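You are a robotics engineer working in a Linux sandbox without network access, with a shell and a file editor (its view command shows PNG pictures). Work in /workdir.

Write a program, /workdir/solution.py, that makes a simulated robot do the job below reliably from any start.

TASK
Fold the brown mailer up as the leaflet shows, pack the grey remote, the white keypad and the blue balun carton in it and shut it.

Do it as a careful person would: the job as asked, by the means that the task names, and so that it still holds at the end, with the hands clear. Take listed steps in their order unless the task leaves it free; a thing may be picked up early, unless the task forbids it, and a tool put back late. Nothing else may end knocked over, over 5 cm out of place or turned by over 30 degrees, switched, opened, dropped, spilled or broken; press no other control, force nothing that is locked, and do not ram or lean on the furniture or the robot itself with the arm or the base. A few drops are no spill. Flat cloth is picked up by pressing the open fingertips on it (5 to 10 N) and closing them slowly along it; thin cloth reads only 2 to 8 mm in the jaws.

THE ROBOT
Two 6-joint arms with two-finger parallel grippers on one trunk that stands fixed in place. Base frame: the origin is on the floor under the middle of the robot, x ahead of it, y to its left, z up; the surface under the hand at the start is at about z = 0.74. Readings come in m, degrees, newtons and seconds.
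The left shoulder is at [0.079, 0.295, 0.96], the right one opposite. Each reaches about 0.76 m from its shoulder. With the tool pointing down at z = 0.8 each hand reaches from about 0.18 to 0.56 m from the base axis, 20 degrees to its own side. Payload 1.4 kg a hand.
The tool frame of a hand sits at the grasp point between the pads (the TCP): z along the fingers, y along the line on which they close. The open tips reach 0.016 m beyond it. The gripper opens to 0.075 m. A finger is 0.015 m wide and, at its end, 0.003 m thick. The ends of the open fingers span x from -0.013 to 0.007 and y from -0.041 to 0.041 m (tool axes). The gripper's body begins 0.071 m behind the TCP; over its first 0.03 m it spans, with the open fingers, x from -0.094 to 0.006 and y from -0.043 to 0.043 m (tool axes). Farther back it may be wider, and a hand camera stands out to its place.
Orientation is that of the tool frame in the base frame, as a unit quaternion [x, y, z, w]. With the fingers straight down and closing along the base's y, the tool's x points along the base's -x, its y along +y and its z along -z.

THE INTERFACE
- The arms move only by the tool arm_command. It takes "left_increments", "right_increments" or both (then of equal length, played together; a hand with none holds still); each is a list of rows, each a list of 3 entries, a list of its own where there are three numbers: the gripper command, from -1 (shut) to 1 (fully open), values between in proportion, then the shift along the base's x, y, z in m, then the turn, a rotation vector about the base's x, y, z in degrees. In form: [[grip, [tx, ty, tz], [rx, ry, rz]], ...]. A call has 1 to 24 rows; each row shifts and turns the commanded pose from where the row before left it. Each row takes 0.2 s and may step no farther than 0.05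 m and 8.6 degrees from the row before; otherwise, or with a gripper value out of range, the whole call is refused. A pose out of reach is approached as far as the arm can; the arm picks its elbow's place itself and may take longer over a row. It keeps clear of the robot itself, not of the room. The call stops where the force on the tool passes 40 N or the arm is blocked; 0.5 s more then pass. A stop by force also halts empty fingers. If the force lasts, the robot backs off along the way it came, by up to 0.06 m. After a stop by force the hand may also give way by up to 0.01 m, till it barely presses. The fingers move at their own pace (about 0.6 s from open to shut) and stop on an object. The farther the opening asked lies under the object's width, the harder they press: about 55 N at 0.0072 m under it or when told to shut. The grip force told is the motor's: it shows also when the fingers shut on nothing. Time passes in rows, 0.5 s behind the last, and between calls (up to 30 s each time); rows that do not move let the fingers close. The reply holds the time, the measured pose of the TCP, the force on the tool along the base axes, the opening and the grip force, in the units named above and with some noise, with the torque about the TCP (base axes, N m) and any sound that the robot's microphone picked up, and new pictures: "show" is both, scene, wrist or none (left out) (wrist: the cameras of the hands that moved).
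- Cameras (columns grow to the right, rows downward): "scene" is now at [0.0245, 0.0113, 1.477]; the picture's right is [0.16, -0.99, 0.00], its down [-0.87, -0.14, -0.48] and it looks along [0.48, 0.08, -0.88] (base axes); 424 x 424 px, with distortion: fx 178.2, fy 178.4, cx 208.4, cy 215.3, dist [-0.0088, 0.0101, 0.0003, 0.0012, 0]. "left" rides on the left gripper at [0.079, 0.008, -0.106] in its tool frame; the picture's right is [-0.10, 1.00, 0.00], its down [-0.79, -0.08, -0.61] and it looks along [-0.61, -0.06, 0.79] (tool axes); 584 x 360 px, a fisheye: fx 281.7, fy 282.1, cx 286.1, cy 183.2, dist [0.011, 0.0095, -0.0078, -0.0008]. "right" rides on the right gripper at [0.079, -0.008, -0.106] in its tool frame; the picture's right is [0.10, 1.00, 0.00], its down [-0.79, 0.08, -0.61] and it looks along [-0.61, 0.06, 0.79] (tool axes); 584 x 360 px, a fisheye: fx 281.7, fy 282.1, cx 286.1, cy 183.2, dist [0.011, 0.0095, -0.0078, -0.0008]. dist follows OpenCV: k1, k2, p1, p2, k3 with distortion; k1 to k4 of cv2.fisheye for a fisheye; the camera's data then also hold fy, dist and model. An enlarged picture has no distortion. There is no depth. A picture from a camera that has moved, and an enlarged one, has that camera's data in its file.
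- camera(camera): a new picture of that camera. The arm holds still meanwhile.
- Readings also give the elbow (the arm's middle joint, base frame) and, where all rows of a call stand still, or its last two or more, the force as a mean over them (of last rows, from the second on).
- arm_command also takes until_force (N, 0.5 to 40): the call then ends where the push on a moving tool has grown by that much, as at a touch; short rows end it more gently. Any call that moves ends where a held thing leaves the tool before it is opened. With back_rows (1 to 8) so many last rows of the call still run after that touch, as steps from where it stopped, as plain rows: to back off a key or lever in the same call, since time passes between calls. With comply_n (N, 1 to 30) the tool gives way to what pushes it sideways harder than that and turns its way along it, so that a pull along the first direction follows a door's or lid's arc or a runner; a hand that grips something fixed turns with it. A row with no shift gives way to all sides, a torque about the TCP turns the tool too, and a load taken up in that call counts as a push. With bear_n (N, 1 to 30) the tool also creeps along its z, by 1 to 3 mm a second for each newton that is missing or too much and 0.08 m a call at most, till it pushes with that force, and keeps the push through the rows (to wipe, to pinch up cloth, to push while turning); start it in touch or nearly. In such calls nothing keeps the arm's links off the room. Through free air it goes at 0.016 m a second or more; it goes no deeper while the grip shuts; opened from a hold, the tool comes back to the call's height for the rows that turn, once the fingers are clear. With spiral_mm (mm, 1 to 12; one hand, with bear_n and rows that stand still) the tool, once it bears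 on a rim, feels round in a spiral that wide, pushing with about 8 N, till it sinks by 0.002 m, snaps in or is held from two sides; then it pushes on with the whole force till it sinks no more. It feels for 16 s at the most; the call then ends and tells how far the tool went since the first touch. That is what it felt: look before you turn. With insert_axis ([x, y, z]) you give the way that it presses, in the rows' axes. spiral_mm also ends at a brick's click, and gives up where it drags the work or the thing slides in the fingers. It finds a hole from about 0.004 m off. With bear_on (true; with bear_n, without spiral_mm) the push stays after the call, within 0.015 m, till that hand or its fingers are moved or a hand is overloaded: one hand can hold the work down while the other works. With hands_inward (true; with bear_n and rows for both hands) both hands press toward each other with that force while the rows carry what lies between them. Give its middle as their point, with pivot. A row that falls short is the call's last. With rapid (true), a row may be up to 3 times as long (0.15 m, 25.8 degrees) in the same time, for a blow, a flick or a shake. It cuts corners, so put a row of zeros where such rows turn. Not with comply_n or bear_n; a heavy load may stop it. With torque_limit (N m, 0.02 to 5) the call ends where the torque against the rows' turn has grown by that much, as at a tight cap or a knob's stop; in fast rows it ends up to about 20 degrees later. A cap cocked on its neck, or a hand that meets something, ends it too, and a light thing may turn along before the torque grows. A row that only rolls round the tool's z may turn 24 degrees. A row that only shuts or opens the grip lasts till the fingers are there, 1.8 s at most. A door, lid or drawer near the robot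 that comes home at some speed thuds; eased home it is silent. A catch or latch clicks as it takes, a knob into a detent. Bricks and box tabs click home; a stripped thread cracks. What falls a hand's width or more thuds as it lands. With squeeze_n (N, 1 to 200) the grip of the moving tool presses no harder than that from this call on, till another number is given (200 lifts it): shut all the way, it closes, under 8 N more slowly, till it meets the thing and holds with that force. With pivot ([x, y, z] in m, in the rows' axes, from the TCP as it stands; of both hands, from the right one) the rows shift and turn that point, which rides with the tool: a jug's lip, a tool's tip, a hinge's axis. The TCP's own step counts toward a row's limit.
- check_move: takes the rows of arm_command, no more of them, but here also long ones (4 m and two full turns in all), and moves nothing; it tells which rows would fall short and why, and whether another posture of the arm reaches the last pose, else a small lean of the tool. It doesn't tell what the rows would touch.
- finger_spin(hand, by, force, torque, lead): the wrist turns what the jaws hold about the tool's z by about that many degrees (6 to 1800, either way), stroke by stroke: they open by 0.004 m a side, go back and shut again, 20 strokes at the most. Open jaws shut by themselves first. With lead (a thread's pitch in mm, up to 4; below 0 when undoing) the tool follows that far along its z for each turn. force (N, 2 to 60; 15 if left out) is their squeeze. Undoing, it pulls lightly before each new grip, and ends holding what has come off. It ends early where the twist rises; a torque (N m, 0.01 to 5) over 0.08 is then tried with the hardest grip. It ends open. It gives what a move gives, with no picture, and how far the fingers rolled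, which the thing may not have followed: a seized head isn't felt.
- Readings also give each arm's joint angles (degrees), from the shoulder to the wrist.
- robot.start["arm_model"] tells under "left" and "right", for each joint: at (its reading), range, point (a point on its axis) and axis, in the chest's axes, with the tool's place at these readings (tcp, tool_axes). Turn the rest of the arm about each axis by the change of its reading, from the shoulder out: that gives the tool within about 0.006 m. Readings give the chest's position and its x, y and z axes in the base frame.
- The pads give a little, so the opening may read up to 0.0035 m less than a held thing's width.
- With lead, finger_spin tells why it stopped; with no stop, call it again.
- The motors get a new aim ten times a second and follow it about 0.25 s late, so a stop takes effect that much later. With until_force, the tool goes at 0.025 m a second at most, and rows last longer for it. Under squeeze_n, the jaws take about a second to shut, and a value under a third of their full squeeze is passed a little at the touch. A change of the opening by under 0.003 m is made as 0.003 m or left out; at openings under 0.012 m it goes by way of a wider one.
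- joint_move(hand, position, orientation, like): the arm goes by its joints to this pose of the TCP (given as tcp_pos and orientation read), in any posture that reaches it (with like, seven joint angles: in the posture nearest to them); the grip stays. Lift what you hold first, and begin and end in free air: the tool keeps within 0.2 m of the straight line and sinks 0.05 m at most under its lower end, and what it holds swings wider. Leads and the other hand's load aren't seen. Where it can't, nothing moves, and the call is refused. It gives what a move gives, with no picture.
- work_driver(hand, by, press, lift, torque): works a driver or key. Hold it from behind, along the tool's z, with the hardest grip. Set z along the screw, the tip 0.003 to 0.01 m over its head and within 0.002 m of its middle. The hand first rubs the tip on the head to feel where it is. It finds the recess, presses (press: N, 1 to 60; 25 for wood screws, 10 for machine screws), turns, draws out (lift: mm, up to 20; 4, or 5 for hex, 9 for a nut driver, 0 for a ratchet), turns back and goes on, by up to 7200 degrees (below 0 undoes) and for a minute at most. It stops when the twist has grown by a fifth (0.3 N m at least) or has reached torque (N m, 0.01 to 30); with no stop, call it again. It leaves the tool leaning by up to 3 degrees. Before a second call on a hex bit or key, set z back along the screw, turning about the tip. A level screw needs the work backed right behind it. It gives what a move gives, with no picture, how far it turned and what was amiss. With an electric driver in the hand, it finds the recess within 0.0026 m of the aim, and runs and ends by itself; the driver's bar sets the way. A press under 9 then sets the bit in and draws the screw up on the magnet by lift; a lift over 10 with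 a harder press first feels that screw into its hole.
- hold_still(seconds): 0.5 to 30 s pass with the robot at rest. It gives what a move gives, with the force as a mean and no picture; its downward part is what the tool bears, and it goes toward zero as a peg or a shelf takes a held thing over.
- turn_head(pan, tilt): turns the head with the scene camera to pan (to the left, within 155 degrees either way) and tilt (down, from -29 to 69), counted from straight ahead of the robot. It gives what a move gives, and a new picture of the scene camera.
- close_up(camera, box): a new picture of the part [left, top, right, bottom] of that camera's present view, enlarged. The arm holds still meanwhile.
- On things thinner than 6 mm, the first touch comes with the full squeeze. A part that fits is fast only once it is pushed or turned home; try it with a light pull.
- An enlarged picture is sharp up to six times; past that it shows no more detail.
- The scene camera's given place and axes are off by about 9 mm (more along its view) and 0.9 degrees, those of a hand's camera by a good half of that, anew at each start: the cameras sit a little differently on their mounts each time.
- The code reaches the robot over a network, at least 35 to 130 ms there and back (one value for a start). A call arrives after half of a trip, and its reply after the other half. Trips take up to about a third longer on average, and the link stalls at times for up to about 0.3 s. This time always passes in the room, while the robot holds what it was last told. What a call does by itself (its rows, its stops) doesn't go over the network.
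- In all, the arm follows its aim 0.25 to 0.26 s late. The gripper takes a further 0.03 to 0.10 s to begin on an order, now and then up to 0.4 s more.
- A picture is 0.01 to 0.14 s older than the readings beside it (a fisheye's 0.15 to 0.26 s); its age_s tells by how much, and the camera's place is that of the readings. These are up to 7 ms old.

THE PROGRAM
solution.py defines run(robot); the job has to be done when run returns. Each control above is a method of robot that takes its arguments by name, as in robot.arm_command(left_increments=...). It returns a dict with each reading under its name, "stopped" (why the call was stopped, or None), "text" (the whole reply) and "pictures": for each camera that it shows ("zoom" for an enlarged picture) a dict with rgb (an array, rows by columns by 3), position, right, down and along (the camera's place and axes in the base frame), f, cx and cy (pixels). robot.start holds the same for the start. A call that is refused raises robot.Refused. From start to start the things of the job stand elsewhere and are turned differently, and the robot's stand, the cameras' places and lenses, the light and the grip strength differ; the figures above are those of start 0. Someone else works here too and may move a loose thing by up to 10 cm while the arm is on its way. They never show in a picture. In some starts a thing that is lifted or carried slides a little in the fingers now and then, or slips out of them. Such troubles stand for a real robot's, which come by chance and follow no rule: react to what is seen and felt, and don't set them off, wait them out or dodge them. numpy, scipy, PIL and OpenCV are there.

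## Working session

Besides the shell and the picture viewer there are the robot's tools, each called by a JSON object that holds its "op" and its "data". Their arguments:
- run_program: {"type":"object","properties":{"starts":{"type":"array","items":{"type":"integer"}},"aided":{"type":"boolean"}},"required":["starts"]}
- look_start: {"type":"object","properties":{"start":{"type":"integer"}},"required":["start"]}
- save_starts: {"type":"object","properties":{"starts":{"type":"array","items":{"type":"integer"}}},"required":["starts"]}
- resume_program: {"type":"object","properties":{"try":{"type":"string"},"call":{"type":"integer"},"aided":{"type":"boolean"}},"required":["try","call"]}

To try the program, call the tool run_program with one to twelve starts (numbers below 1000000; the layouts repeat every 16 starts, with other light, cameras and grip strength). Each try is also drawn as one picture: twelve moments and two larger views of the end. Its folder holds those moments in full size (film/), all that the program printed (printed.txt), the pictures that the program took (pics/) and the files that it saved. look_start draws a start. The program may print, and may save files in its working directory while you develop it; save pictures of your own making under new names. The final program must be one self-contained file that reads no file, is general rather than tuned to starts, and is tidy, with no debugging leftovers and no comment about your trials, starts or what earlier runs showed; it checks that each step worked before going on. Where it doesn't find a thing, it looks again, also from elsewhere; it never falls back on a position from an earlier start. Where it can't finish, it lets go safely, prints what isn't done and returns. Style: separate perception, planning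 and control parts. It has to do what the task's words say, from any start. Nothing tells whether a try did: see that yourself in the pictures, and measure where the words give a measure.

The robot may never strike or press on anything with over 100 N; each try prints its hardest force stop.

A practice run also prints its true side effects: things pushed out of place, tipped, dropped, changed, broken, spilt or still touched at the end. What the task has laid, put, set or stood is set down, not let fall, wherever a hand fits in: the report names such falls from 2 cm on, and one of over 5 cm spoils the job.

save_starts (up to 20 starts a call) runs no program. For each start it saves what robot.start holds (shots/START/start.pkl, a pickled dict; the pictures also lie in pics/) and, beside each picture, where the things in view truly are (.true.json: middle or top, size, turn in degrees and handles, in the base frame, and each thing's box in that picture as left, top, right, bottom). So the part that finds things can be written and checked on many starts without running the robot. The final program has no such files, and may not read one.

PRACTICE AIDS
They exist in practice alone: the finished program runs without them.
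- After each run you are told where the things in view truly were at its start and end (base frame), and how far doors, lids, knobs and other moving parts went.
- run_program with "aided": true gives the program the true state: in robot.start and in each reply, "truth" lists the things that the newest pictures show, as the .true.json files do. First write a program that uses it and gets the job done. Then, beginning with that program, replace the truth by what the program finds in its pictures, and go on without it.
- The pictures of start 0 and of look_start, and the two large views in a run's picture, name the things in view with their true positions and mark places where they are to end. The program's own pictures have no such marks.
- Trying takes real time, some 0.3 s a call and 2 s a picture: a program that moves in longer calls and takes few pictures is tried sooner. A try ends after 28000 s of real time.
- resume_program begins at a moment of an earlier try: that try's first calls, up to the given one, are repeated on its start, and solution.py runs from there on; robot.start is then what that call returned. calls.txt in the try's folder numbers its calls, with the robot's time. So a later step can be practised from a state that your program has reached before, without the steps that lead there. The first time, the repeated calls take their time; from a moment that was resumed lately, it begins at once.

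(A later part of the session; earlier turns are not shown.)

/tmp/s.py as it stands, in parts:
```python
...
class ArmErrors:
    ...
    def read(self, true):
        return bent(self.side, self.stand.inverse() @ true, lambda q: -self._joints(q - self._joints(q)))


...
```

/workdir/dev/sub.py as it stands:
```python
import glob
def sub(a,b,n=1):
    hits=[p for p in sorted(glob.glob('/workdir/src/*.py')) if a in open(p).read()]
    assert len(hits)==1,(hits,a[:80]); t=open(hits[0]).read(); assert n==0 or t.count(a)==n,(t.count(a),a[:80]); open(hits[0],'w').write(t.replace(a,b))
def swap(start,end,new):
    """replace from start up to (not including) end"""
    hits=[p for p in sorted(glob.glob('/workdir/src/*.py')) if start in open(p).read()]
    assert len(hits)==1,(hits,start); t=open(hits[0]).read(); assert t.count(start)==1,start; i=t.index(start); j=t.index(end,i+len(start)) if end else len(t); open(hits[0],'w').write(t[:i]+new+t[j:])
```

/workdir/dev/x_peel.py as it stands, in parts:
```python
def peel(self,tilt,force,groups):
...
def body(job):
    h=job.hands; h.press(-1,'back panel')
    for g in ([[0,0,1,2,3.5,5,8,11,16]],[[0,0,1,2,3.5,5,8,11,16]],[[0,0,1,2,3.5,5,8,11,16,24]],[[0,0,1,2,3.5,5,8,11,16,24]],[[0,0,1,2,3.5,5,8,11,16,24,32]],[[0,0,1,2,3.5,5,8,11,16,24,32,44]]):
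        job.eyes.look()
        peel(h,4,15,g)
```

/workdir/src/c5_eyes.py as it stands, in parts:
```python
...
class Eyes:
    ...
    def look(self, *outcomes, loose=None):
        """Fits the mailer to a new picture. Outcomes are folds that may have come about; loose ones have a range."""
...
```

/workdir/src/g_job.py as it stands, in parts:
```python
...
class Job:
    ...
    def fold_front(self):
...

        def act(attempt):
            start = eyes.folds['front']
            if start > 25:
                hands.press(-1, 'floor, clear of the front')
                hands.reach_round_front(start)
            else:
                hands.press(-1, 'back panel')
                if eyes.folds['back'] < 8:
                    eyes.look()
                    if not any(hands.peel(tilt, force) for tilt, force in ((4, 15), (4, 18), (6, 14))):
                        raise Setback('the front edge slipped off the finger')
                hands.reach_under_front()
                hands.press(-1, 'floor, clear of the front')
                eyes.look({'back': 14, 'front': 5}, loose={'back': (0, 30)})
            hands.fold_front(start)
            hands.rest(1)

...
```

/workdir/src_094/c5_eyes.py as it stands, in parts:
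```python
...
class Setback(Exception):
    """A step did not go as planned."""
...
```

```bash
cd /workdir && cat src/e_control.py src/d3_fold_poses.py; cat dev/mk.sh dev/wrap.py dev/s.py
```

```text
# ---------------------------------------------------------------------------
# Control
# ---------------------------------------------------------------------------

ROW_TIME, ROWS_PER_CALL, ROW_TURN = 0.2, 24, 7.2
FAST, SLOW, CREEP = 200.0, 60.0, 25.0
FRICTION_LAG = vec(0.05, 0.22, 0.15, 0.57, 0.45, 0.47)
ARM_SAG = 2.0 * UP


class Arms:
    """Drives both arms to true poses: it allows for their calibration, their sag and their joints' friction."""

    def __init__(self, robot):
        self.robot = robot
        self.reading = robot.start
        self.errors = {s: ArmErrors(s) for s in SIDES}
        self.lead = {s: np.zeros(6) for s in SIDES}
        self.opening = {s: self.gap(s) if self.gap(s) > 4 else 0.0 for s in SIDES}
        self.aim, self.sent, self.clicks = {}, {}, 0
        for side in SIDES:
            self.take_stock(side)

    def read_tool(self, side):
        name = HAND_NAME[side]
        return Pose(Rotation.from_quat(self.reading[name + '_orientation']).as_matrix(),
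                    1000 * np.array(self.reading[name + '_tcp_pos']))

    def tool(self, side):
        return self.errors[side].true(self.read_tool(side))

    def gap(self, side):
        return 1000 * self.reading[HAND_NAME[side] + '_finger_gap']

    def force(self, side):
        return np.array(self.reading[HAND_NAME[side] + '_ft_force'])

    def wait(self, seconds):
        self._note(self.robot.hold_still(seconds=seconds))

    def _note(self, reading):
        self.reading = reading
        self.clicks += 'click' in reading.get('heard', '')

    def _command(self, side, read):
        return bent(side, read, lambda q: self.lead[side]).shifted(ARM_SAG)

    def take_stock(self, side):
        """Works out from a resting, free hand what it was last told."""
        self.aim[side], self.sent[side] = self.tool(side), self._command(side, self.read_tool(side))

    def _steps(self, side, path, speed):
        """Pose and opening for each row of a path of poses; a plain number in it sets the opening from there on."""
        steps, at, opening = [], self.aim[side], self.opening[side]
        for item in path:
            if isinstance(item, Pose):
                steps, at = steps + [(pose, opening) for pose in between(side, at, item, speed * ROW_TIME, ROW_TURN)], item
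            else:
                opening = float(item)
        return steps if isinstance(path[-1], Pose) else steps + [(at, opening)]

    def _row(self, side, pose, opening):
        shift = swing = np.zeros(3)
        if pose is not self.aim[side]:
            before, after = self.errors[side].read(self.aim[side]), self.errors[side].read(pose)
            travel = joints_for(side, after) - joints_for(side, before)
            self.lead[side] = np.clip(self.lead[side] + 3 * travel, -FRICTION_LAG, FRICTION_LAG)
            last, command = self.sent[side], self._command(side, after)
            shift, swing = command.p - last.p, turn_vector(command.R @ last.R.T)
            shift, swing = shift / max(1, norm(shift) / 49.5), swing / max(1, norm(swing) / 8.5)
            self.aim[side], self.sent[side] = pose, Pose(turn(swing) @ last.R, last.p + shift)
        self.opening[side] = opening
        return [min(1.0, 2 * opening / OPEN - 1), (shift / 1000).tolist(), swing.tolist()]

    def move_both(self, paths, speed=FAST, holding=False, **options):
        """Plays a path for each hand. False where a touch that was asked for ended it; any other stop is a setback.
        Card that slides off a finger is no reason to stop, unless the hand is holding something."""
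        steps = {s: self._steps(s, path, speed) for s, path in paths.items()}
        length, done = max(len(own) for own in steps.values()), 0
        steps = {s: own + own[-1:] * (length - len(own)) for s, own in steps.items()}
        while done < length:
            rows = {HAND_NAME[s] + '_increments': [self._row(s, *step) for step in own[done:done + ROWS_PER_CALL]]
                    for s, own in steps.items()}
            self._note(self.robot.arm_command(show='none', **rows, **options))
            stop = self.reading['stopped']
            for side in steps:
                if stop or any(key.startswith(HAND_NAME[side] + ' hand out of reach') for key in self.reading):
                    self.aim[side], self.sent[side] = self.tool(side), self.read_tool(side)
            if not stop:
                done += ROWS_PER_CALL
                continue
            slip = re.search(r'row (\d+).*left the tool', stop)
            if 'until_force' in options and not slip:
                return False
            if holding or not slip:
                raise Setback(stop)
            done += max(1, min(int(slip.group(1)), length - done - 1))
        return True

    def move(self, side, *path, speed=FAST, **options):
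        return self.move_both({side: path}, speed, **options)

    def follow(self, side, *path, speed=SLOW, **options):
        return self.move_both({side: path}, speed, **options)

    def shift(self, side, offset, **options):
        return self.follow(side, self.aim[side].shifted(offset), **options)

    def settle(self, side, tolerance=1.5, tries=2):
        """Corrects a free hand until it rests where it aims."""
        goal = self.aim[side]
        for _ in range(tries):
            self.wait(0.5)
            if norm(goal.p - self.tool(side).p) < tolerance:
                return
            self.take_stock(side)
            self.follow(side, goal)

    def touch(self, side, height, force=9, **options):
        """Lowers the hand onto what is expected so far below it. Gives the height that was left, or None where it met nothing.
        The joints' friction can pass for a touch, so an early one counts only when it comes again."""
        level, goal = self.aim[side].p[2] - height, self.aim[side].shifted(-(height + 16) * UP)
        for _ in range(5):
            before = self.tool(side).p[2]
            if self.follow(side, goal, speed=CREEP, until_force=force, **options):
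                return None
            if self.tool(side).p[2] < level + 5 or self.tool(side).p[2] > before - 1.5:
                break
        return self.tool(side).p[2] - level


# ---------------------------------------------------------------------------
# Planning: the hands' poses at the mailer. They are given for the right hand; the left one's are their mirror images.
# A force (N) is what the finger is to press with: the soft arm is aimed that much beyond the card.
# ---------------------------------------------------------------------------

def leaned(R, to_front, to_right):
    return turn((0, to_right, 0)) @ turn((to_front, 0, 0)) @ R


def blended(first, second, share):
    return turn(np.clip(share, 0, 1) * turn_vector(second @ first.T)) @ first


HOLDS = {'back panel': ((15, 92), 60, leaned(pointing(150, 0), 0, 25), 26),
         'floor, clear of the front': ((45, 18), 60, leaned(pointing(110, 0), 0, 15), 28),
         'floor, clear of the lid': ((30, -8), 110, leaned(pointing(180, 0), 10, 8), 24),
         'side flap': ((178, -8), 90, leaned(pointing(90, 0), 25, 18), 24)}
BESIDE_WING = 172
ROLL_PATH = [(150, 100, 45, 69, 20), (105, 110, 45, 69, 20), (75, 104, 45, 69, 20), (53, 84, 45, 65, 20), (50, 66, 26, 55, 25),
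             (54, 46, 12, 46, 30), (62, 26, -4, 41, 35), (70, 21, -12, 39, 38), (76, 21, -10, 32, 40), (81, 21, -7, 25, 40),
             (86, 21, -4, 17, 40), (89, 21, 0, 12, 40)]


class Poses:
    def __init__(self, side, place, folds):
        self.side, self.place, self.folds = side, place, folds
        self.mirror = vec(side, 1, 1)
        self.lid = panel_frames(place, folds)['lid']

    def tip(self, jaw):
        return vec(0, jaw * self.side, TIP)

    def where(self, tool, jaw=0.0, frame=None):
        """The place of a fingertip, in the terms of at()."""
        return self.mirror * (frame or self.place).inverse()(tool(self.tip(jaw)))

    def at(self, point, R, jaw=0.0, force=None, frame=None):
        """The pose that puts the tip of the finger that stands at jaw on the tool's y on a point."""
        frame, R = frame or self.place, self.mirror[:, None] * R * (1, self.side, 1)
        tool = frame @ Pose(R, self.mirror * point - R @ self.tip(jaw))
        return tool if force is None else leaning(self.side, tool, frame.R @ (self.mirror * force), self.tip(jaw))

    def peel(self, point, tilt, force=None):
        """One of the open fingers against the front edge of the blank."""
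        return self.at(point, leaned(pointing(90, tilt, -90), 0, 8), OPEN / 2, force)

    def front(self, angle, radius=47, force=0, rise=0, x=72):
        """Opening and pose with one finger under the front wall and the other over it."""
        gap = np.interp(angle, (60, 148), (55, 35))
        R = blended(pointing(105, 50, -90), leaned(pointing(90, 0, -90), np.interp(angle, (70, 148), (20, 0)), 20), (angle - 10) / 60)
        push = spoke(-angle)
        point = vec(x, -HALF_DEPTH, 1.5 + rise) + radius * spoke(90 - angle) - 2 * push
        return gap, self.at(point, R, gap / 2, force * push)

    def under_floor(self, angle, force=0):
        """The same finger as it lifts front and floor about the back crease."""
        point = vec(62, HALF_DEPTH, 0) + 145 * spoke(90 - angle)
        return self.at(point, pointing(105, 50, -90), 27.5, force * spoke(-angle))

    def under_lid(self, angle, force=0, x=68, lower=0):
        """The open fingers round the lid's edge while the back wall rises."""
        push, z = spoke(angle), pointing(180 - np.interp(angle, (16, 60, 100), (12, -5, -12)), 60)[:, 2]
        y = unit(push - z * (push @ z))
        below = max(2, z @ push / z[0] * (87 - x)) + lower
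        point = vec(x, HALF_DEPTH, 0) + 122 * spoke(angle - 90) - below * push
        return self.at(point, np.column_stack([np.cross(y, z), y, z]), -30, force * push)

    def behind_lid(self, angle, force=0, x=72, off=0):
        """The shut fingers behind the lid while the back wall is bent on past upright."""
        azimuth, tilt, behind = (np.interp(angle, (55, 75, 100, 145), values)
                                 for values in ((199, 203, 205, 200), (58, 55, 50, 45), (9, 6, 5, 5)))
        radius = np.interp(angle, (75, 120), (118, 80))
        point = vec(x, HALF_DEPTH, 0) + radius * spoke(angle - 90) - (behind + off) * spoke(angle)
        return self.at(point, pointing(azimuth, tilt, 90), force=force * spoke(angle))

    def behind_wing(self, angle, force=0, x=122, off=6):
        """The shut fingers behind the flat wing, to set the back wall upright."""
        point = vec(x, HALF_DEPTH, 0) + 135 * spoke(angle - 90) - off * spoke(angle)
        return self.at(point, pointing(170, 45), force=force * spoke(angle))

    def front_wall(self, angle=89, rise=0, x=35):
        """The fingers astride the front wall."""
        R = leaned(pointing(180, 38), 90 - angle, 0)
        return self.at(vec(x, -HALF_DEPTH, 1.5) + (36 + rise) * spoke(90 - angle) + TIP * R[:, 2], R)

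    def tipped(self, angle):
        """The mailer's place when this hand rolls it onto its own side's edge, so that the other side lifts."""
        edge = Pose(None, (self.side * HALF_WIDTH, 0, 0))
        return self.place @ edge @ Pose(turn((0, self.side * angle, 0))) @ edge.inverse()

    def ear(self, wall, angle, force=0, radius=36, off=6):
        """The shut fingers behind the ear of the front or back wall."""
        end, upright, height = (1, 86, 20) if wall == 'back' else (-1, 88, 28)
        up, inward, right = vec(0, end * cos(upright), sin(upright)), vec(0, -end * sin(upright), cos(upright)), vec(1, 0, 0)
        push = inward * cos(angle) - right * sin(angle)
        point = vec(94.8, end * HALF_DEPTH, 1.5) + height * up + radius * (right * cos(angle) + inward * sin(angle)) - off * push
        if wall == 'back':
            R = pointing(np.interp(angle, (0, 60, 100, 148), (190, 160, 132, 120)), np.interp(angle, (0, 148), (50, 40)), 90)
        else:
            R = leaned(pointing(15, 0), np.interp(angle, (0, 90, 148), (20, 5, -8)), 20)
        return self.at(point, R, force=force * push)

    def flap(self, x, z, to_right=50, force=None):
        """The shut fingers at the side flap."""
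        return self.at(vec(x, -12, z), leaned(pointing(90, 0), 20, to_right), force=force)

    def outer_wall(self, angle, force=3):
        push = vec(-sin(angle), 0, cos(angle))
        return self.flap(HALF_WIDTH + 52 * cos(angle) + 4 * sin(angle), 1.5 + 52 * sin(angle) - 3 * cos(angle), force=force * push)

    def roll(self, x, z, to_right, gap, to_front, force=None):
        """Opening and pose with the inner finger on the side flap, to roll it over the ears."""
        point = vec(x, np.interp(to_front, (20, 40, 50), (-12, 20, 32)), z)
        return gap, self.at(point, leaned(pointing(90, 0), to_front, to_right), gap / 2, force)

    def packing(self, z, x=0, y=6):
        """The hand with an item lengthwise over the mailer; it leans away from the upright lid."""
        R = leaned(pointing(180, 0), 14, 0)
        return self.at(vec(x, y, z) + TIP * R[:, 2], R)

    def lid_edge(self, x, along, inward, gap, slant, out=0, force=None):
        """Opening and pose with the fingers in the lid's plane, astride it; along and inward count from its hinge."""
        z, across = vec(-sin(slant), -cos(slant), 0), vec(cos(slant), -sin(slant), 0)
        point = vec(x, 123.4 + along, 1.5 + inward) - out * z
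        return gap, self.at(point, np.column_stack([across, np.cross(z, across), z]), gap / 2, force, self.lid)

    def tuck(self, angle, force):
        push = spoke(angle)
        _, along, inward = 48 * spoke(angle - 90) - 2 * push
        return self.lid_edge(25, LID_LENGTH + along, inward, 56, 50, force=force * push)

    def wing(self, angle, force=0, out=0, off=5):
        """The shut fingers behind the lid's wing, well in from its free edge."""
        radius = np.interp(angle, (30, 75, 120, 175), (34, 27, 29, 37)) + out
        lid, push = self.place.inverse() @ self.lid, vec(-sin(angle), 0, cos(angle))
        point = vec(87.1, 178.4, 1.5) + radius * vec(cos(angle), 0, sin(angle)) - off * push
        R = pointing(np.interp(angle, (0, 60, 100, 170), (185, 168, 150, 128)), np.interp(angle, (0, 100, 170), (55, 64, 70)), 90)
        return self.at(lid(point), R, force=force * lid.R @ push)

    def lid_corner(self, angle, down=0, forward=0, gap=18, rise=0, behind=0, to_front=None):
        """Opening and pose with the fingers astride the corner of lid and tuck, as the lid comes down."""
        to_front = np.interp(angle, (0, 55), (-12, 12)) if to_front is None else to_front
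        from_corner = 17 * sin(90 - to_front + angle - 68) / sin(68)
        point = LID_HINGE + (5, behind + 1.5, rise + 2) + (110.5 - from_corner) * spoke(angle) + 1.5 * spoke(angle - 90)
        R = leaned(pointing(180, 35), to_front, 0)
        return gap, self.at(point, R, np.sign(R[1, 1]) * gap / 2, vec(0, -forward, -down))

    def side_view(self):
        """The hand beside the mailer, where its camera sees the lid against the table."""
        return self.at(vec(175, -25, 125), pointing(180, 24))

    def on_lid(self, angle, force=0, down=0, along=36, off=3):
        """The shut fingers on the outside of the lid; near the hinge they can push hard enough to keep the mailer from sliding."""
        point = LID_HINGE + along * spoke(angle) + off * spoke(angle - 90)
        R = leaned(pointing(180, 30), np.interp(angle, (30, 90), (-5, 5)), 0)
        return self.at(point, R, force=force * spoke(angle + 90) - down * UP)

    def on_tuck(self, lid, tuck, force=0, off=3):
        """The shut fingers on the outside of the tuck."""
        point = LID_HINGE + LID_LENGTH * spoke(lid) + 40 * spoke(lid + tuck) + off * spoke(lid + tuck - 90)
        return self.at(point, pointing(140, 55, 90), force=force * spoke(lid + tuck + 90))


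def back_in_reach(place, fence):
    """Whether the arms can fold the back wall with the mailer at place."""
    (x, y), _, R, _ = HOLDS['side flap']
    behind, beside = (Poses(-1, place, {}).behind_lid(43, x=x, off=10) for x in (72, BESIDE_WING))
    margin = min(joint_margin(-1, behind), joint_margin(-1, beside), joint_margin(1, Poses(1, place, {}).at(vec(x, y, 0), R)))
    room = ball_gaps(arm_balls(-1, beside), np.column_stack([fence, np.zeros(len(fence))])).min()
    return margin > 10 and room > 15 and norm(place.p - BACK_PLACE.p) < 50


def back_place(fence):
    """Where to put the mailer for that."""
    places = [BACK_PLACE.shifted((0, -shift, 0)) for shift in (0, 12, 24, 36)]
    return next((place for place in places if back_in_reach(place.shifted((0, 10, 0)), fence)), places[-1])
#!/bin/bash
# mk.sh UPTO [statefile|-] [extra files]
cd /workdir; U=${1:-99}; S=${2:--}; shift; shift
( cat src/*.py dev/rec.py dev/wrap.py; echo "UPTO=$U"; if [ "$S" = - ]; then echo "STATE=None"; else echo "STATE='$(cat $S)'"; fi; [ $# -gt 0 ] && cat "$@" ) > solution.py; python3 -m py_compile solution.py
import traceback as _tb, base64 as _b64, zlib as _zl, time as _time
def _short(n): return n if isinstance(n,str) else {'front ear':'fear','back ear':'bear'}.get(n[0],n[0])+'RL'[n[1]<0]
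_TN={'remote':'grey remote','keypad':'white keypad','balun carton':'blue balun carton'}
def _fmt(a):
    if isinstance(a,Pose): return '(%.0f,%.0f,%.0f)'%(a.p[0],a.p[1],a.yaw)
    if isinstance(a,float): return '%.0f'%a
    return '' if isinstance(a,(dict,list)) else str(a)
def _moved(c,name):
    f=getattr(c,name)
    def g(self,*a,**k):
        n0=R_.n
        try: out=f(self,*a,**k)
        except Setback as e: dbg('>',name,*map(_fmt,a),'#%d-%d'%(n0,R_.n),'SETBACK',str(e)[:110]); raise
        if R_.n>n0: dbg('>',name,*map(_fmt,a),'#%d-%d t%.0f'%(n0,R_.n,R_.t),_fmt(out) if isinstance(out,(bool,np.bool_)) else '')
        return out
    setattr(c,name,g)
for _n in [n for n in vars(Hands) if n[0]!='_' and n not in ('poses','room','go','rest','release','stand_aside','carry')]: _moved(Hands,_n)
_fit=Tracker.fit; _LOOKS=[]
def _fit2(self,place,guesses,ranges,far=False):
    P,f,q=_fit(self,place,guesses,ranges,far); t=R_.truth.get('brown mailer'); s=''
    names=[k for k in FOLD_NAMES if k in ranges or any(abs(g[k]-f[k])>6 for g in guesses) or (_short(k) in R_.fresh and abs(R_.ang[_short(k)]-f[k])>7)]
    if t:
        T=R_.box()
        if 'gauge' in _G and _G['gauge'] is not None: e=(_G['gauge']@T).inverse()@P; s='err %.0f,%.0f,%.1f'%(e.p[0],e.p[1],e.yaw)+(' tilt%d'%t['tilt'] if t['tilt']>1 else '')
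    dbg('  look #%d'%R_.n,'FAR' if far else '',_fmt(P),'q%.2f'%q,s,' '.join('%s=%.0f'%(_short(k),f[k])+('/%.0f%s'%(R_.ang[_short(k)],'' if _short(k) in R_.fresh else '?') if _short(k) in R_.ang else '') for k in names))
    v=self.view; _LOOKS.append(dict(n=R_.n,png=cv2.imencode('.png',v.rgb)[1],cam=(v.camera.R,v.camera.p),f=v.focus,c=v.centre,lens=dict(model='fisheye',dist=v.distortion) if v.fisheye else {},hidden=np.packbits(v.hidden),place=(place.R,place.p),guesses=guesses,ranges=ranges,far=far,out=(P.R,P.p,f,q),
        truth=t and _G.get('gauge') and ((_G['gauge']@T).R,(_G['gauge']@T).p),ang=dict(R_.ang),fresh=set(R_.fresh)))
    return P,f,q
Tracker.fit=_fit2; _G={}
_cal=Eyes.calibrate
def _cal2(self,s):
    out=_cal(self,s)
    if R_.truth: _G['gauge']=self.place@R_.box().inverse(); dbg('gauge',self.place.p-R_.box().p,_G['gauge'].yaw)
    return out
Eyes.calibrate=_cal2
_note=Eyes._note_item
def _note2(self,item,place):
    t=R_.truth.get(_TN[item]); s=''
    if t and place and _G.get('gauge'): T=_G['gauge']@flat_pose(1000*t['centre'][0],1000*t['centre'][1],t['yaw']+90); e=T.inverse()@place; s='err %.0f,%.0f,%.0f'%(e.p[0],e.p[1],wrap(e.yaw,180))
    if t and _G.get('gauge') is None: s=''
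    old=self.__dict__.setdefault('_said',{}).get(item)
    if not place or not old or norm(old.p-place.p)>3: dbg('  item #%d'%R_.n,item,_fmt(place),s)
    self._said[item]=place
    return _note(self,item,place)
Eyes._note_item=_note2
_li=Eyes.look_inside
def _li2(self):
    o=_li(self); dbg('  inside',[int(v) for v in o.values()]); return o
Eyes.look_inside=_li2
class _P(_pickle.Pickler):
    def persistent_id(s,o): return 'robot' if o is R_ else None
    def reducer_override(s,o):
        return (_make,(type(o).__name__,),o.__dict__) if type(o).__name__ in _CLS else NotImplemented
_CLS=('Pose','Arms','Eyes','Hands','Job','View','Plan','ArmErrors')
def _dump(o):
    if o is R_: return ('@robot',)
    if type(o).__name__ in _CLS:
        if id(o) in _seen: return ('@ref',id(o))
        _seen.add(id(o)); d=dict(o.__dict__)
        if isinstance(o,View): d={k:(np.zeros(v.shape[:2],bool) if k=='light' else v) for k,v in d.items() if k in('camera','focus','centre','fisheye','distortion','light')}
        if isinstance(o,Plan): d={k:(np.zeros(v.shape,bool) if k=='light' else v) for k,v in d.items() if k in('low','cell','xy','height','light')}
        if isinstance(o,Arms): d['reading']={k:v for k,v in d['reading'].items() if k not in('pictures','truth','text','arm_model')}
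        return ('@obj',type(o).__name__,id(o),_dump(d))
    if isinstance(o,dict): return {k:_dump(v) for k,v in o.items()}
    if isinstance(o,(list,tuple)): return type(o)(_dump(v) for v in o)
    return o
def _load(o,memo):
    if isinstance(o,tuple) and o and isinstance(o[0],str) and o[0][:1]=='@':
        if o[0]=='@robot': return R_
        if o[0]=='@ref': return memo[o[1]]
        x=memo[o[2]]=object.__new__(globals()[o[1]]); x.__dict__.update(_load(o[3],memo)); return x
    if isinstance(o,dict): return {k:_load(v,memo) for k,v in o.items()}
    if isinstance(o,(list,tuple)): return type(o)(_load(v,memo) for v in o)
    return o
def _save(job,k):
    global _seen; _seen=set()
    open('state_%d.b64'%R_.n,'wb').write(_b64.b64encode(_zl.compress(_pickle.dumps(_dump((k,job,_G,R_.n,R_.truth,R_.ang))))))
_insist=Job.insist
def _insist2(self,what,done,*a,**k):
    if not done(): _save(self,_G['k']); dbg('--',what,'#%d'%R_.n)
    return _insist(self,what,done,*a,**k)
Job.insist=_insist2
_print=print
def print(*a): dbg('PRINT',*a)
def run(robot):
    global R_,r,A
    R_=r=Rec(robot,STATE is None); k=0; t0=_time.process_time()
    try:
        if STATE:
            k,job,g,R_.n,tr,an=_load(_pickle.loads(_zl.decompress(_b64.b64decode(STATE))),{}); _G.update(g); R_.truth={**tr,**R_.truth}; R_.ang={**an,**R_.ang}
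        else: job=Job(R_)
        A=job.arms
        if 'body' in globals(): return body(job)
        for i,(name,step) in list(enumerate(job.steps()))[k:UPTO]:
            _G['k']=i; step()
        _save(job,UPTO); dbg('DONE #%d t%.0f cpu%.0f'%(R_.n,R_.t,_time.process_time()-t0)); _print('DONE')
    except Unfinished as e: dbg('UNFINISHED',e); _print('UNFINISHED',e); job.hands.withdraw()
    except Exception: dbg(_tb.format_exc()[-900:]); _print('CRASH')
    finally: R_.save(); _pickle.dump(_LOOKS,open('looks.pkl','wb'))
import sys,glob,re
pat=sys.argv[1] if len(sys.argv)>1 else sorted(glob.glob('/workdir/runs/*'))[-1].split('/')[-1][:3]
for d in sorted(glob.glob('/workdir/runs/%s*'%pat),key=lambda d:int(d.split('start')[-1])):
    try: t=open(d+'/log.txt').read().splitlines()
    except OSError: continue
    out=[];blocks=[]
    for l in t:
        if l.startswith('-- '): blocks.append([l])
        elif blocks: blocks[-1].append(l)
    for b in blocks:
        acts=[l.split()[1] for l in b if l.startswith('> ')]; rep={a:acts.count(a) for a in acts if acts.count(a)>(2 if a=='press' else 1) and a not in('pinch_wall','shift_mailer')}
        sb=[l.split('SETBACK')[1][:60] if 'SETBACK' in l else l[15:90] for l in b if 'SETBACK' in l or (l.startswith('PRINT') and not any('SETBACK' in m for m in b))]
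        qs=[float(x) for l in b for x in re.findall(r' q(\d\.\d+)',l)]; es=[max(abs(float(x)),abs(float(y))) for l in b if 'look' in l for x,y in re.findall(r'err (-?\d+),(-?\d+)',l)]
        ro=[int(y)-int(x) for l in b if 'roll_side' in l for x,y in re.findall(r'#(\d+)-(\d+)',l)]
        fs=[l[7:60] for l in b if 'STOP' in l and 'held thing' not in l]; miss=[l.split()[1] for l in b if l.startswith('  item') and 'None' in l]
        s=' '.join(['%s*%d'%kv for kv in rep.items()]+['!'+x.strip() for x in sb+fs]+(['q%.2f'%min(qs)] if qs and min(qs)<0.7 else [])+(['e%d'%max(es)] if es and max(es)>4 else [])+['roll%d'%x for x in ro if x>30]+(['miss%d'%len(miss)] if miss else []))
        if s: out.append('[%s: %s]'%(b[0][3:].replace(' out of the way',' stow').replace('the ',''),s))
    print(d.split('/')[-1],' '.join(out),'=>',t[-1][:100] if not t[-1].startswith('>') else t[-2][:100]) if t else 0
```

```bash
cd /workdir && python3 - <<'E'
exec(open('/workdir/dev/sub.py').read())
sub("""                    eyes.look()
                    if not any(hands.peel(tilt, force) for tilt, force in ((4, 15), (4, 18), (6, 14))):
                        raise Setback('the front edge slipped off the finger')
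""","""                    peel()
""")
sub("""        def act(attempt):
            start = eyes.folds['front']
""","""        def peel():
            for tilt, force in ((4, 15), (4, 18), (6, 14)):
                eyes.look()
                if hands.peel(tilt, force):
                    return
            raise Setback('the front edge slipped off the finger')

        def act(_):
            start = eyes.folds['front']
""")
E
dev/mk.sh 99; cat src/c5_eyes.py
```

```text
# ---------------------------------------------------------------------------
# Perception: what is known of the scene
# ---------------------------------------------------------------------------

WHOLE_TABLE = np.array([(300, 540, TABLE_Z), (300, -640, TABLE_Z), (800, 0, TABLE_Z)])


class Eyes:
    """Takes the pictures and keeps what they last showed of the mailer, the items and the table."""

    def __init__(self, robot, arms):
        self.robot, self.arms = robot, arms
        self.mounts = {s: arms.read_tool(s).inverse() @ given_camera(robot.start['pictures'][HAND_NAME[s]]) for s in SIDES}
        self.head, self.correction = None, Pose()
        self.place, self.folds, self.set_folds = None, dict.fromkeys(FOLD_NAMES, 0.0), {}
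        self.items, self.plan, self.free, self.fence = {}, None, None, None

    def turn_head(self, pan=0, tilt=60):
        self.head = View(self.robot.turn_head(pan=pan, tilt=tilt)['pictures']['scene'])

    def _balls(self, side, margin):
        return arm_balls(side, self.arms.tool(side), self.arms.gap(side)) + (0, 0, 0, margin)

    def scene_view(self, points, margin):
        """An enlarged picture of the head's camera that takes in these points and a margin round them."""
        camera, size = self.head.camera @ self.correction, self.head.light.shape[0]
        pixels = self.head.pixels(points, camera)
        half = np.ptp(pixels, axis=0).max() / 2 + margin * self.head.focus[0] / norm(points.mean(0) - camera.p)
        half = np.clip(half, size / 13, size / 2 - 1)
        middle = np.clip((pixels.min(0) + pixels.max(0)) / 2, half, size - 1 - half)
        picture = self.robot.close_up(camera='scene', box=[int(v) for v in (*(middle - half), *(middle + half))])['pictures']['zoom']
        return View(picture, given_camera(picture) @ self.correction, np.vstack([self._balls(s, 8) for s in SIDES]))

    def hand_view(self, side):
        self.arms.wait(1.0)
        picture = self.robot.camera(camera=HAND_NAME[side])['pictures'][HAND_NAME[side]]
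        return View(picture, self.arms.tool(side) @ self.mounts[side], self._balls(side, -3)[:2 * len(FINGER_BALLS)])

    def find_blank(self):
        place = find_blank(self.scene_view(WHOLE_TABLE, 0))
        if place is None:
            raise Setback('the flat mailer is not to be seen')
        self.place = place
        self.look()

    def look(self, *outcomes, loose=None):
        """Fits the mailer to a new picture. Outcomes are folds that may have come about; loose ones have a range."""
        guesses = [{**self.folds, **outcome, **self.set_folds} for outcome in outcomes or [{}]]
        corners = np.vstack([mailer_corners(self.place, folds) for folds in guesses])
        swaying = 'lid' if 'back' in self.set_folds else 'back'
        if self.folds['back'] > 8 and guesses[0]['lid'] < 45:
            loose = {swaying: (guesses[0][swaying] - 12, guesses[0][swaying] + 12), **(loose or {})}
        for far in (False, True):
            view = self.scene_view(corners, 150 if far else 40)
            place, folds, quality = Tracker(view).fit(self.place, guesses, loose or {}, far)
            if quality > 0.62:
                self.place, self.folds = flat_pose(*place.p[:2], place.yaw), {**folds, **self.set_folds}
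                return view
        raise Setback('the mailer does not look as it should')

    def look_at_lid(self, side):
        """From above, a shut lid and a raised one have much the same outline; a hand's camera beside the mailer tells them apart."""
        outcomes = [{'lid': lid, 'tuck': tuck} for lid, tuck in ((72, 102), (90, 88), (72, 75), (55, 55), (36, 77))]
        before = self.folds
        self.look(*outcomes)
        self.folds, guesses = before, [{**before, **outcome} for outcome in outcomes]
        _, folds, quality = Tracker(self.hand_view(side)).fit(self.place, guesses, {'lid': (20, 93), 'tuck': (40, 116)})
        if quality < 0.7:
            raise Setback('the lid does not look as it should')
        self.folds = folds

    def settle_folds(self, folds):
        """Notes folds that are locked from now on."""
        self.set_folds.update(folds)
        self.folds.update(folds)

    def calibrate(self, sightings):
        """Works out the errors of arms and cameras from the hands' views (side, read tool, view) of the flat blank."""
        for side in SIDES:
            self.mounts[side] = locate_mount([view for s, _, view in sightings if s == side], self.mounts[side])
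        matched = []
        for side, tool, view in sightings:
            view.camera = self.arms.errors[side].true(tool) @ self.mounts[side]
            matched.append((side, tool, view, locate_camera(view, self.place)[1]))
        before, view = self.place, self.look()
        if norm(self.place.p - before.p) > 3 or abs(wrap(self.place.yaw - before.yaw)) > 1:
            raise Setback('the mailer was moved while the hands looked at it')
        errors, place, misfit = fit_arms(matched, self.mounts, self.place)
        if misfit > 1.0:
            raise Setback('the pictures of the hands do not agree')
        self.correction = self.correction @ view.camera.inverse() @ locate_camera(view, place)[0]
        self.place = place
        return errors

    def _note_item(self, item, place):
        """Keeps an item's place, unless there is none or it lies within the folded mailer."""
        local = place and self.place.inverse()(place.p[None])
        if place is None or self.set_folds and (np.abs(local[0, :2]) < (HALF_WIDTH, HALF_DEPTH + 30)).all():
            return False
        on_blank = self.folds['front'] < 20 and on_card(local)
        self.items[item] = flat_pose(*place.p[:2], place.yaw, TABLE_Z + CARD * on_blank)
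        return True

    def find_items(self, items):
        """Looks over the whole table for these items, and then closely at each. Gives the view of the table."""
        view = self.scene_view(WHOLE_TABLE, 0)
        for item in items:
            self.items.pop(item, None)
            for near, least in zip(rough_places(view, item), (0.62, 0.73, 0.73)):
                if self._note_item(item, find_item(self.scene_view(near[None], 150), item, near, least)):
                    break
        return view

    def survey(self):
        self.plan, self.free = free_table(self.find_items(ITEMS), self.items)
        self.fence = fence_points(self.plan, self.free)

    def front_edge(self):
        """How far ahead the table's top begins."""
        return np.median(self.plan.xy[self.free.argmax(0), 0, 0][self.free.any(0)])

    def item_below(self, side, item, least=0.52):
        """Looks with a hand's camera for an item near where it was seen."""
        return self._note_item(item, find_item(self.hand_view(side), item, self.items[item].p, least))

    def item_in_sight(self, side, item):
        """Looks for an item all over the picture of a hand's camera."""
        view = self.hand_view(side)
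        return any(self._note_item(item, find_item(view, item, near, least)) for near, least in zip(rough_places(view, item), (0.7, 0.75)))

    def look_inside(self):
        return contents(self.look(), self.place)

    def obstacles(self):
        points = [mailer_points(self.place, self.folds)]
        points += [place(footprint(item) + ITEM_HEIGHT * UP) for item, place in self.items.items()]
        return np.vstack(points + [self.fence])
```

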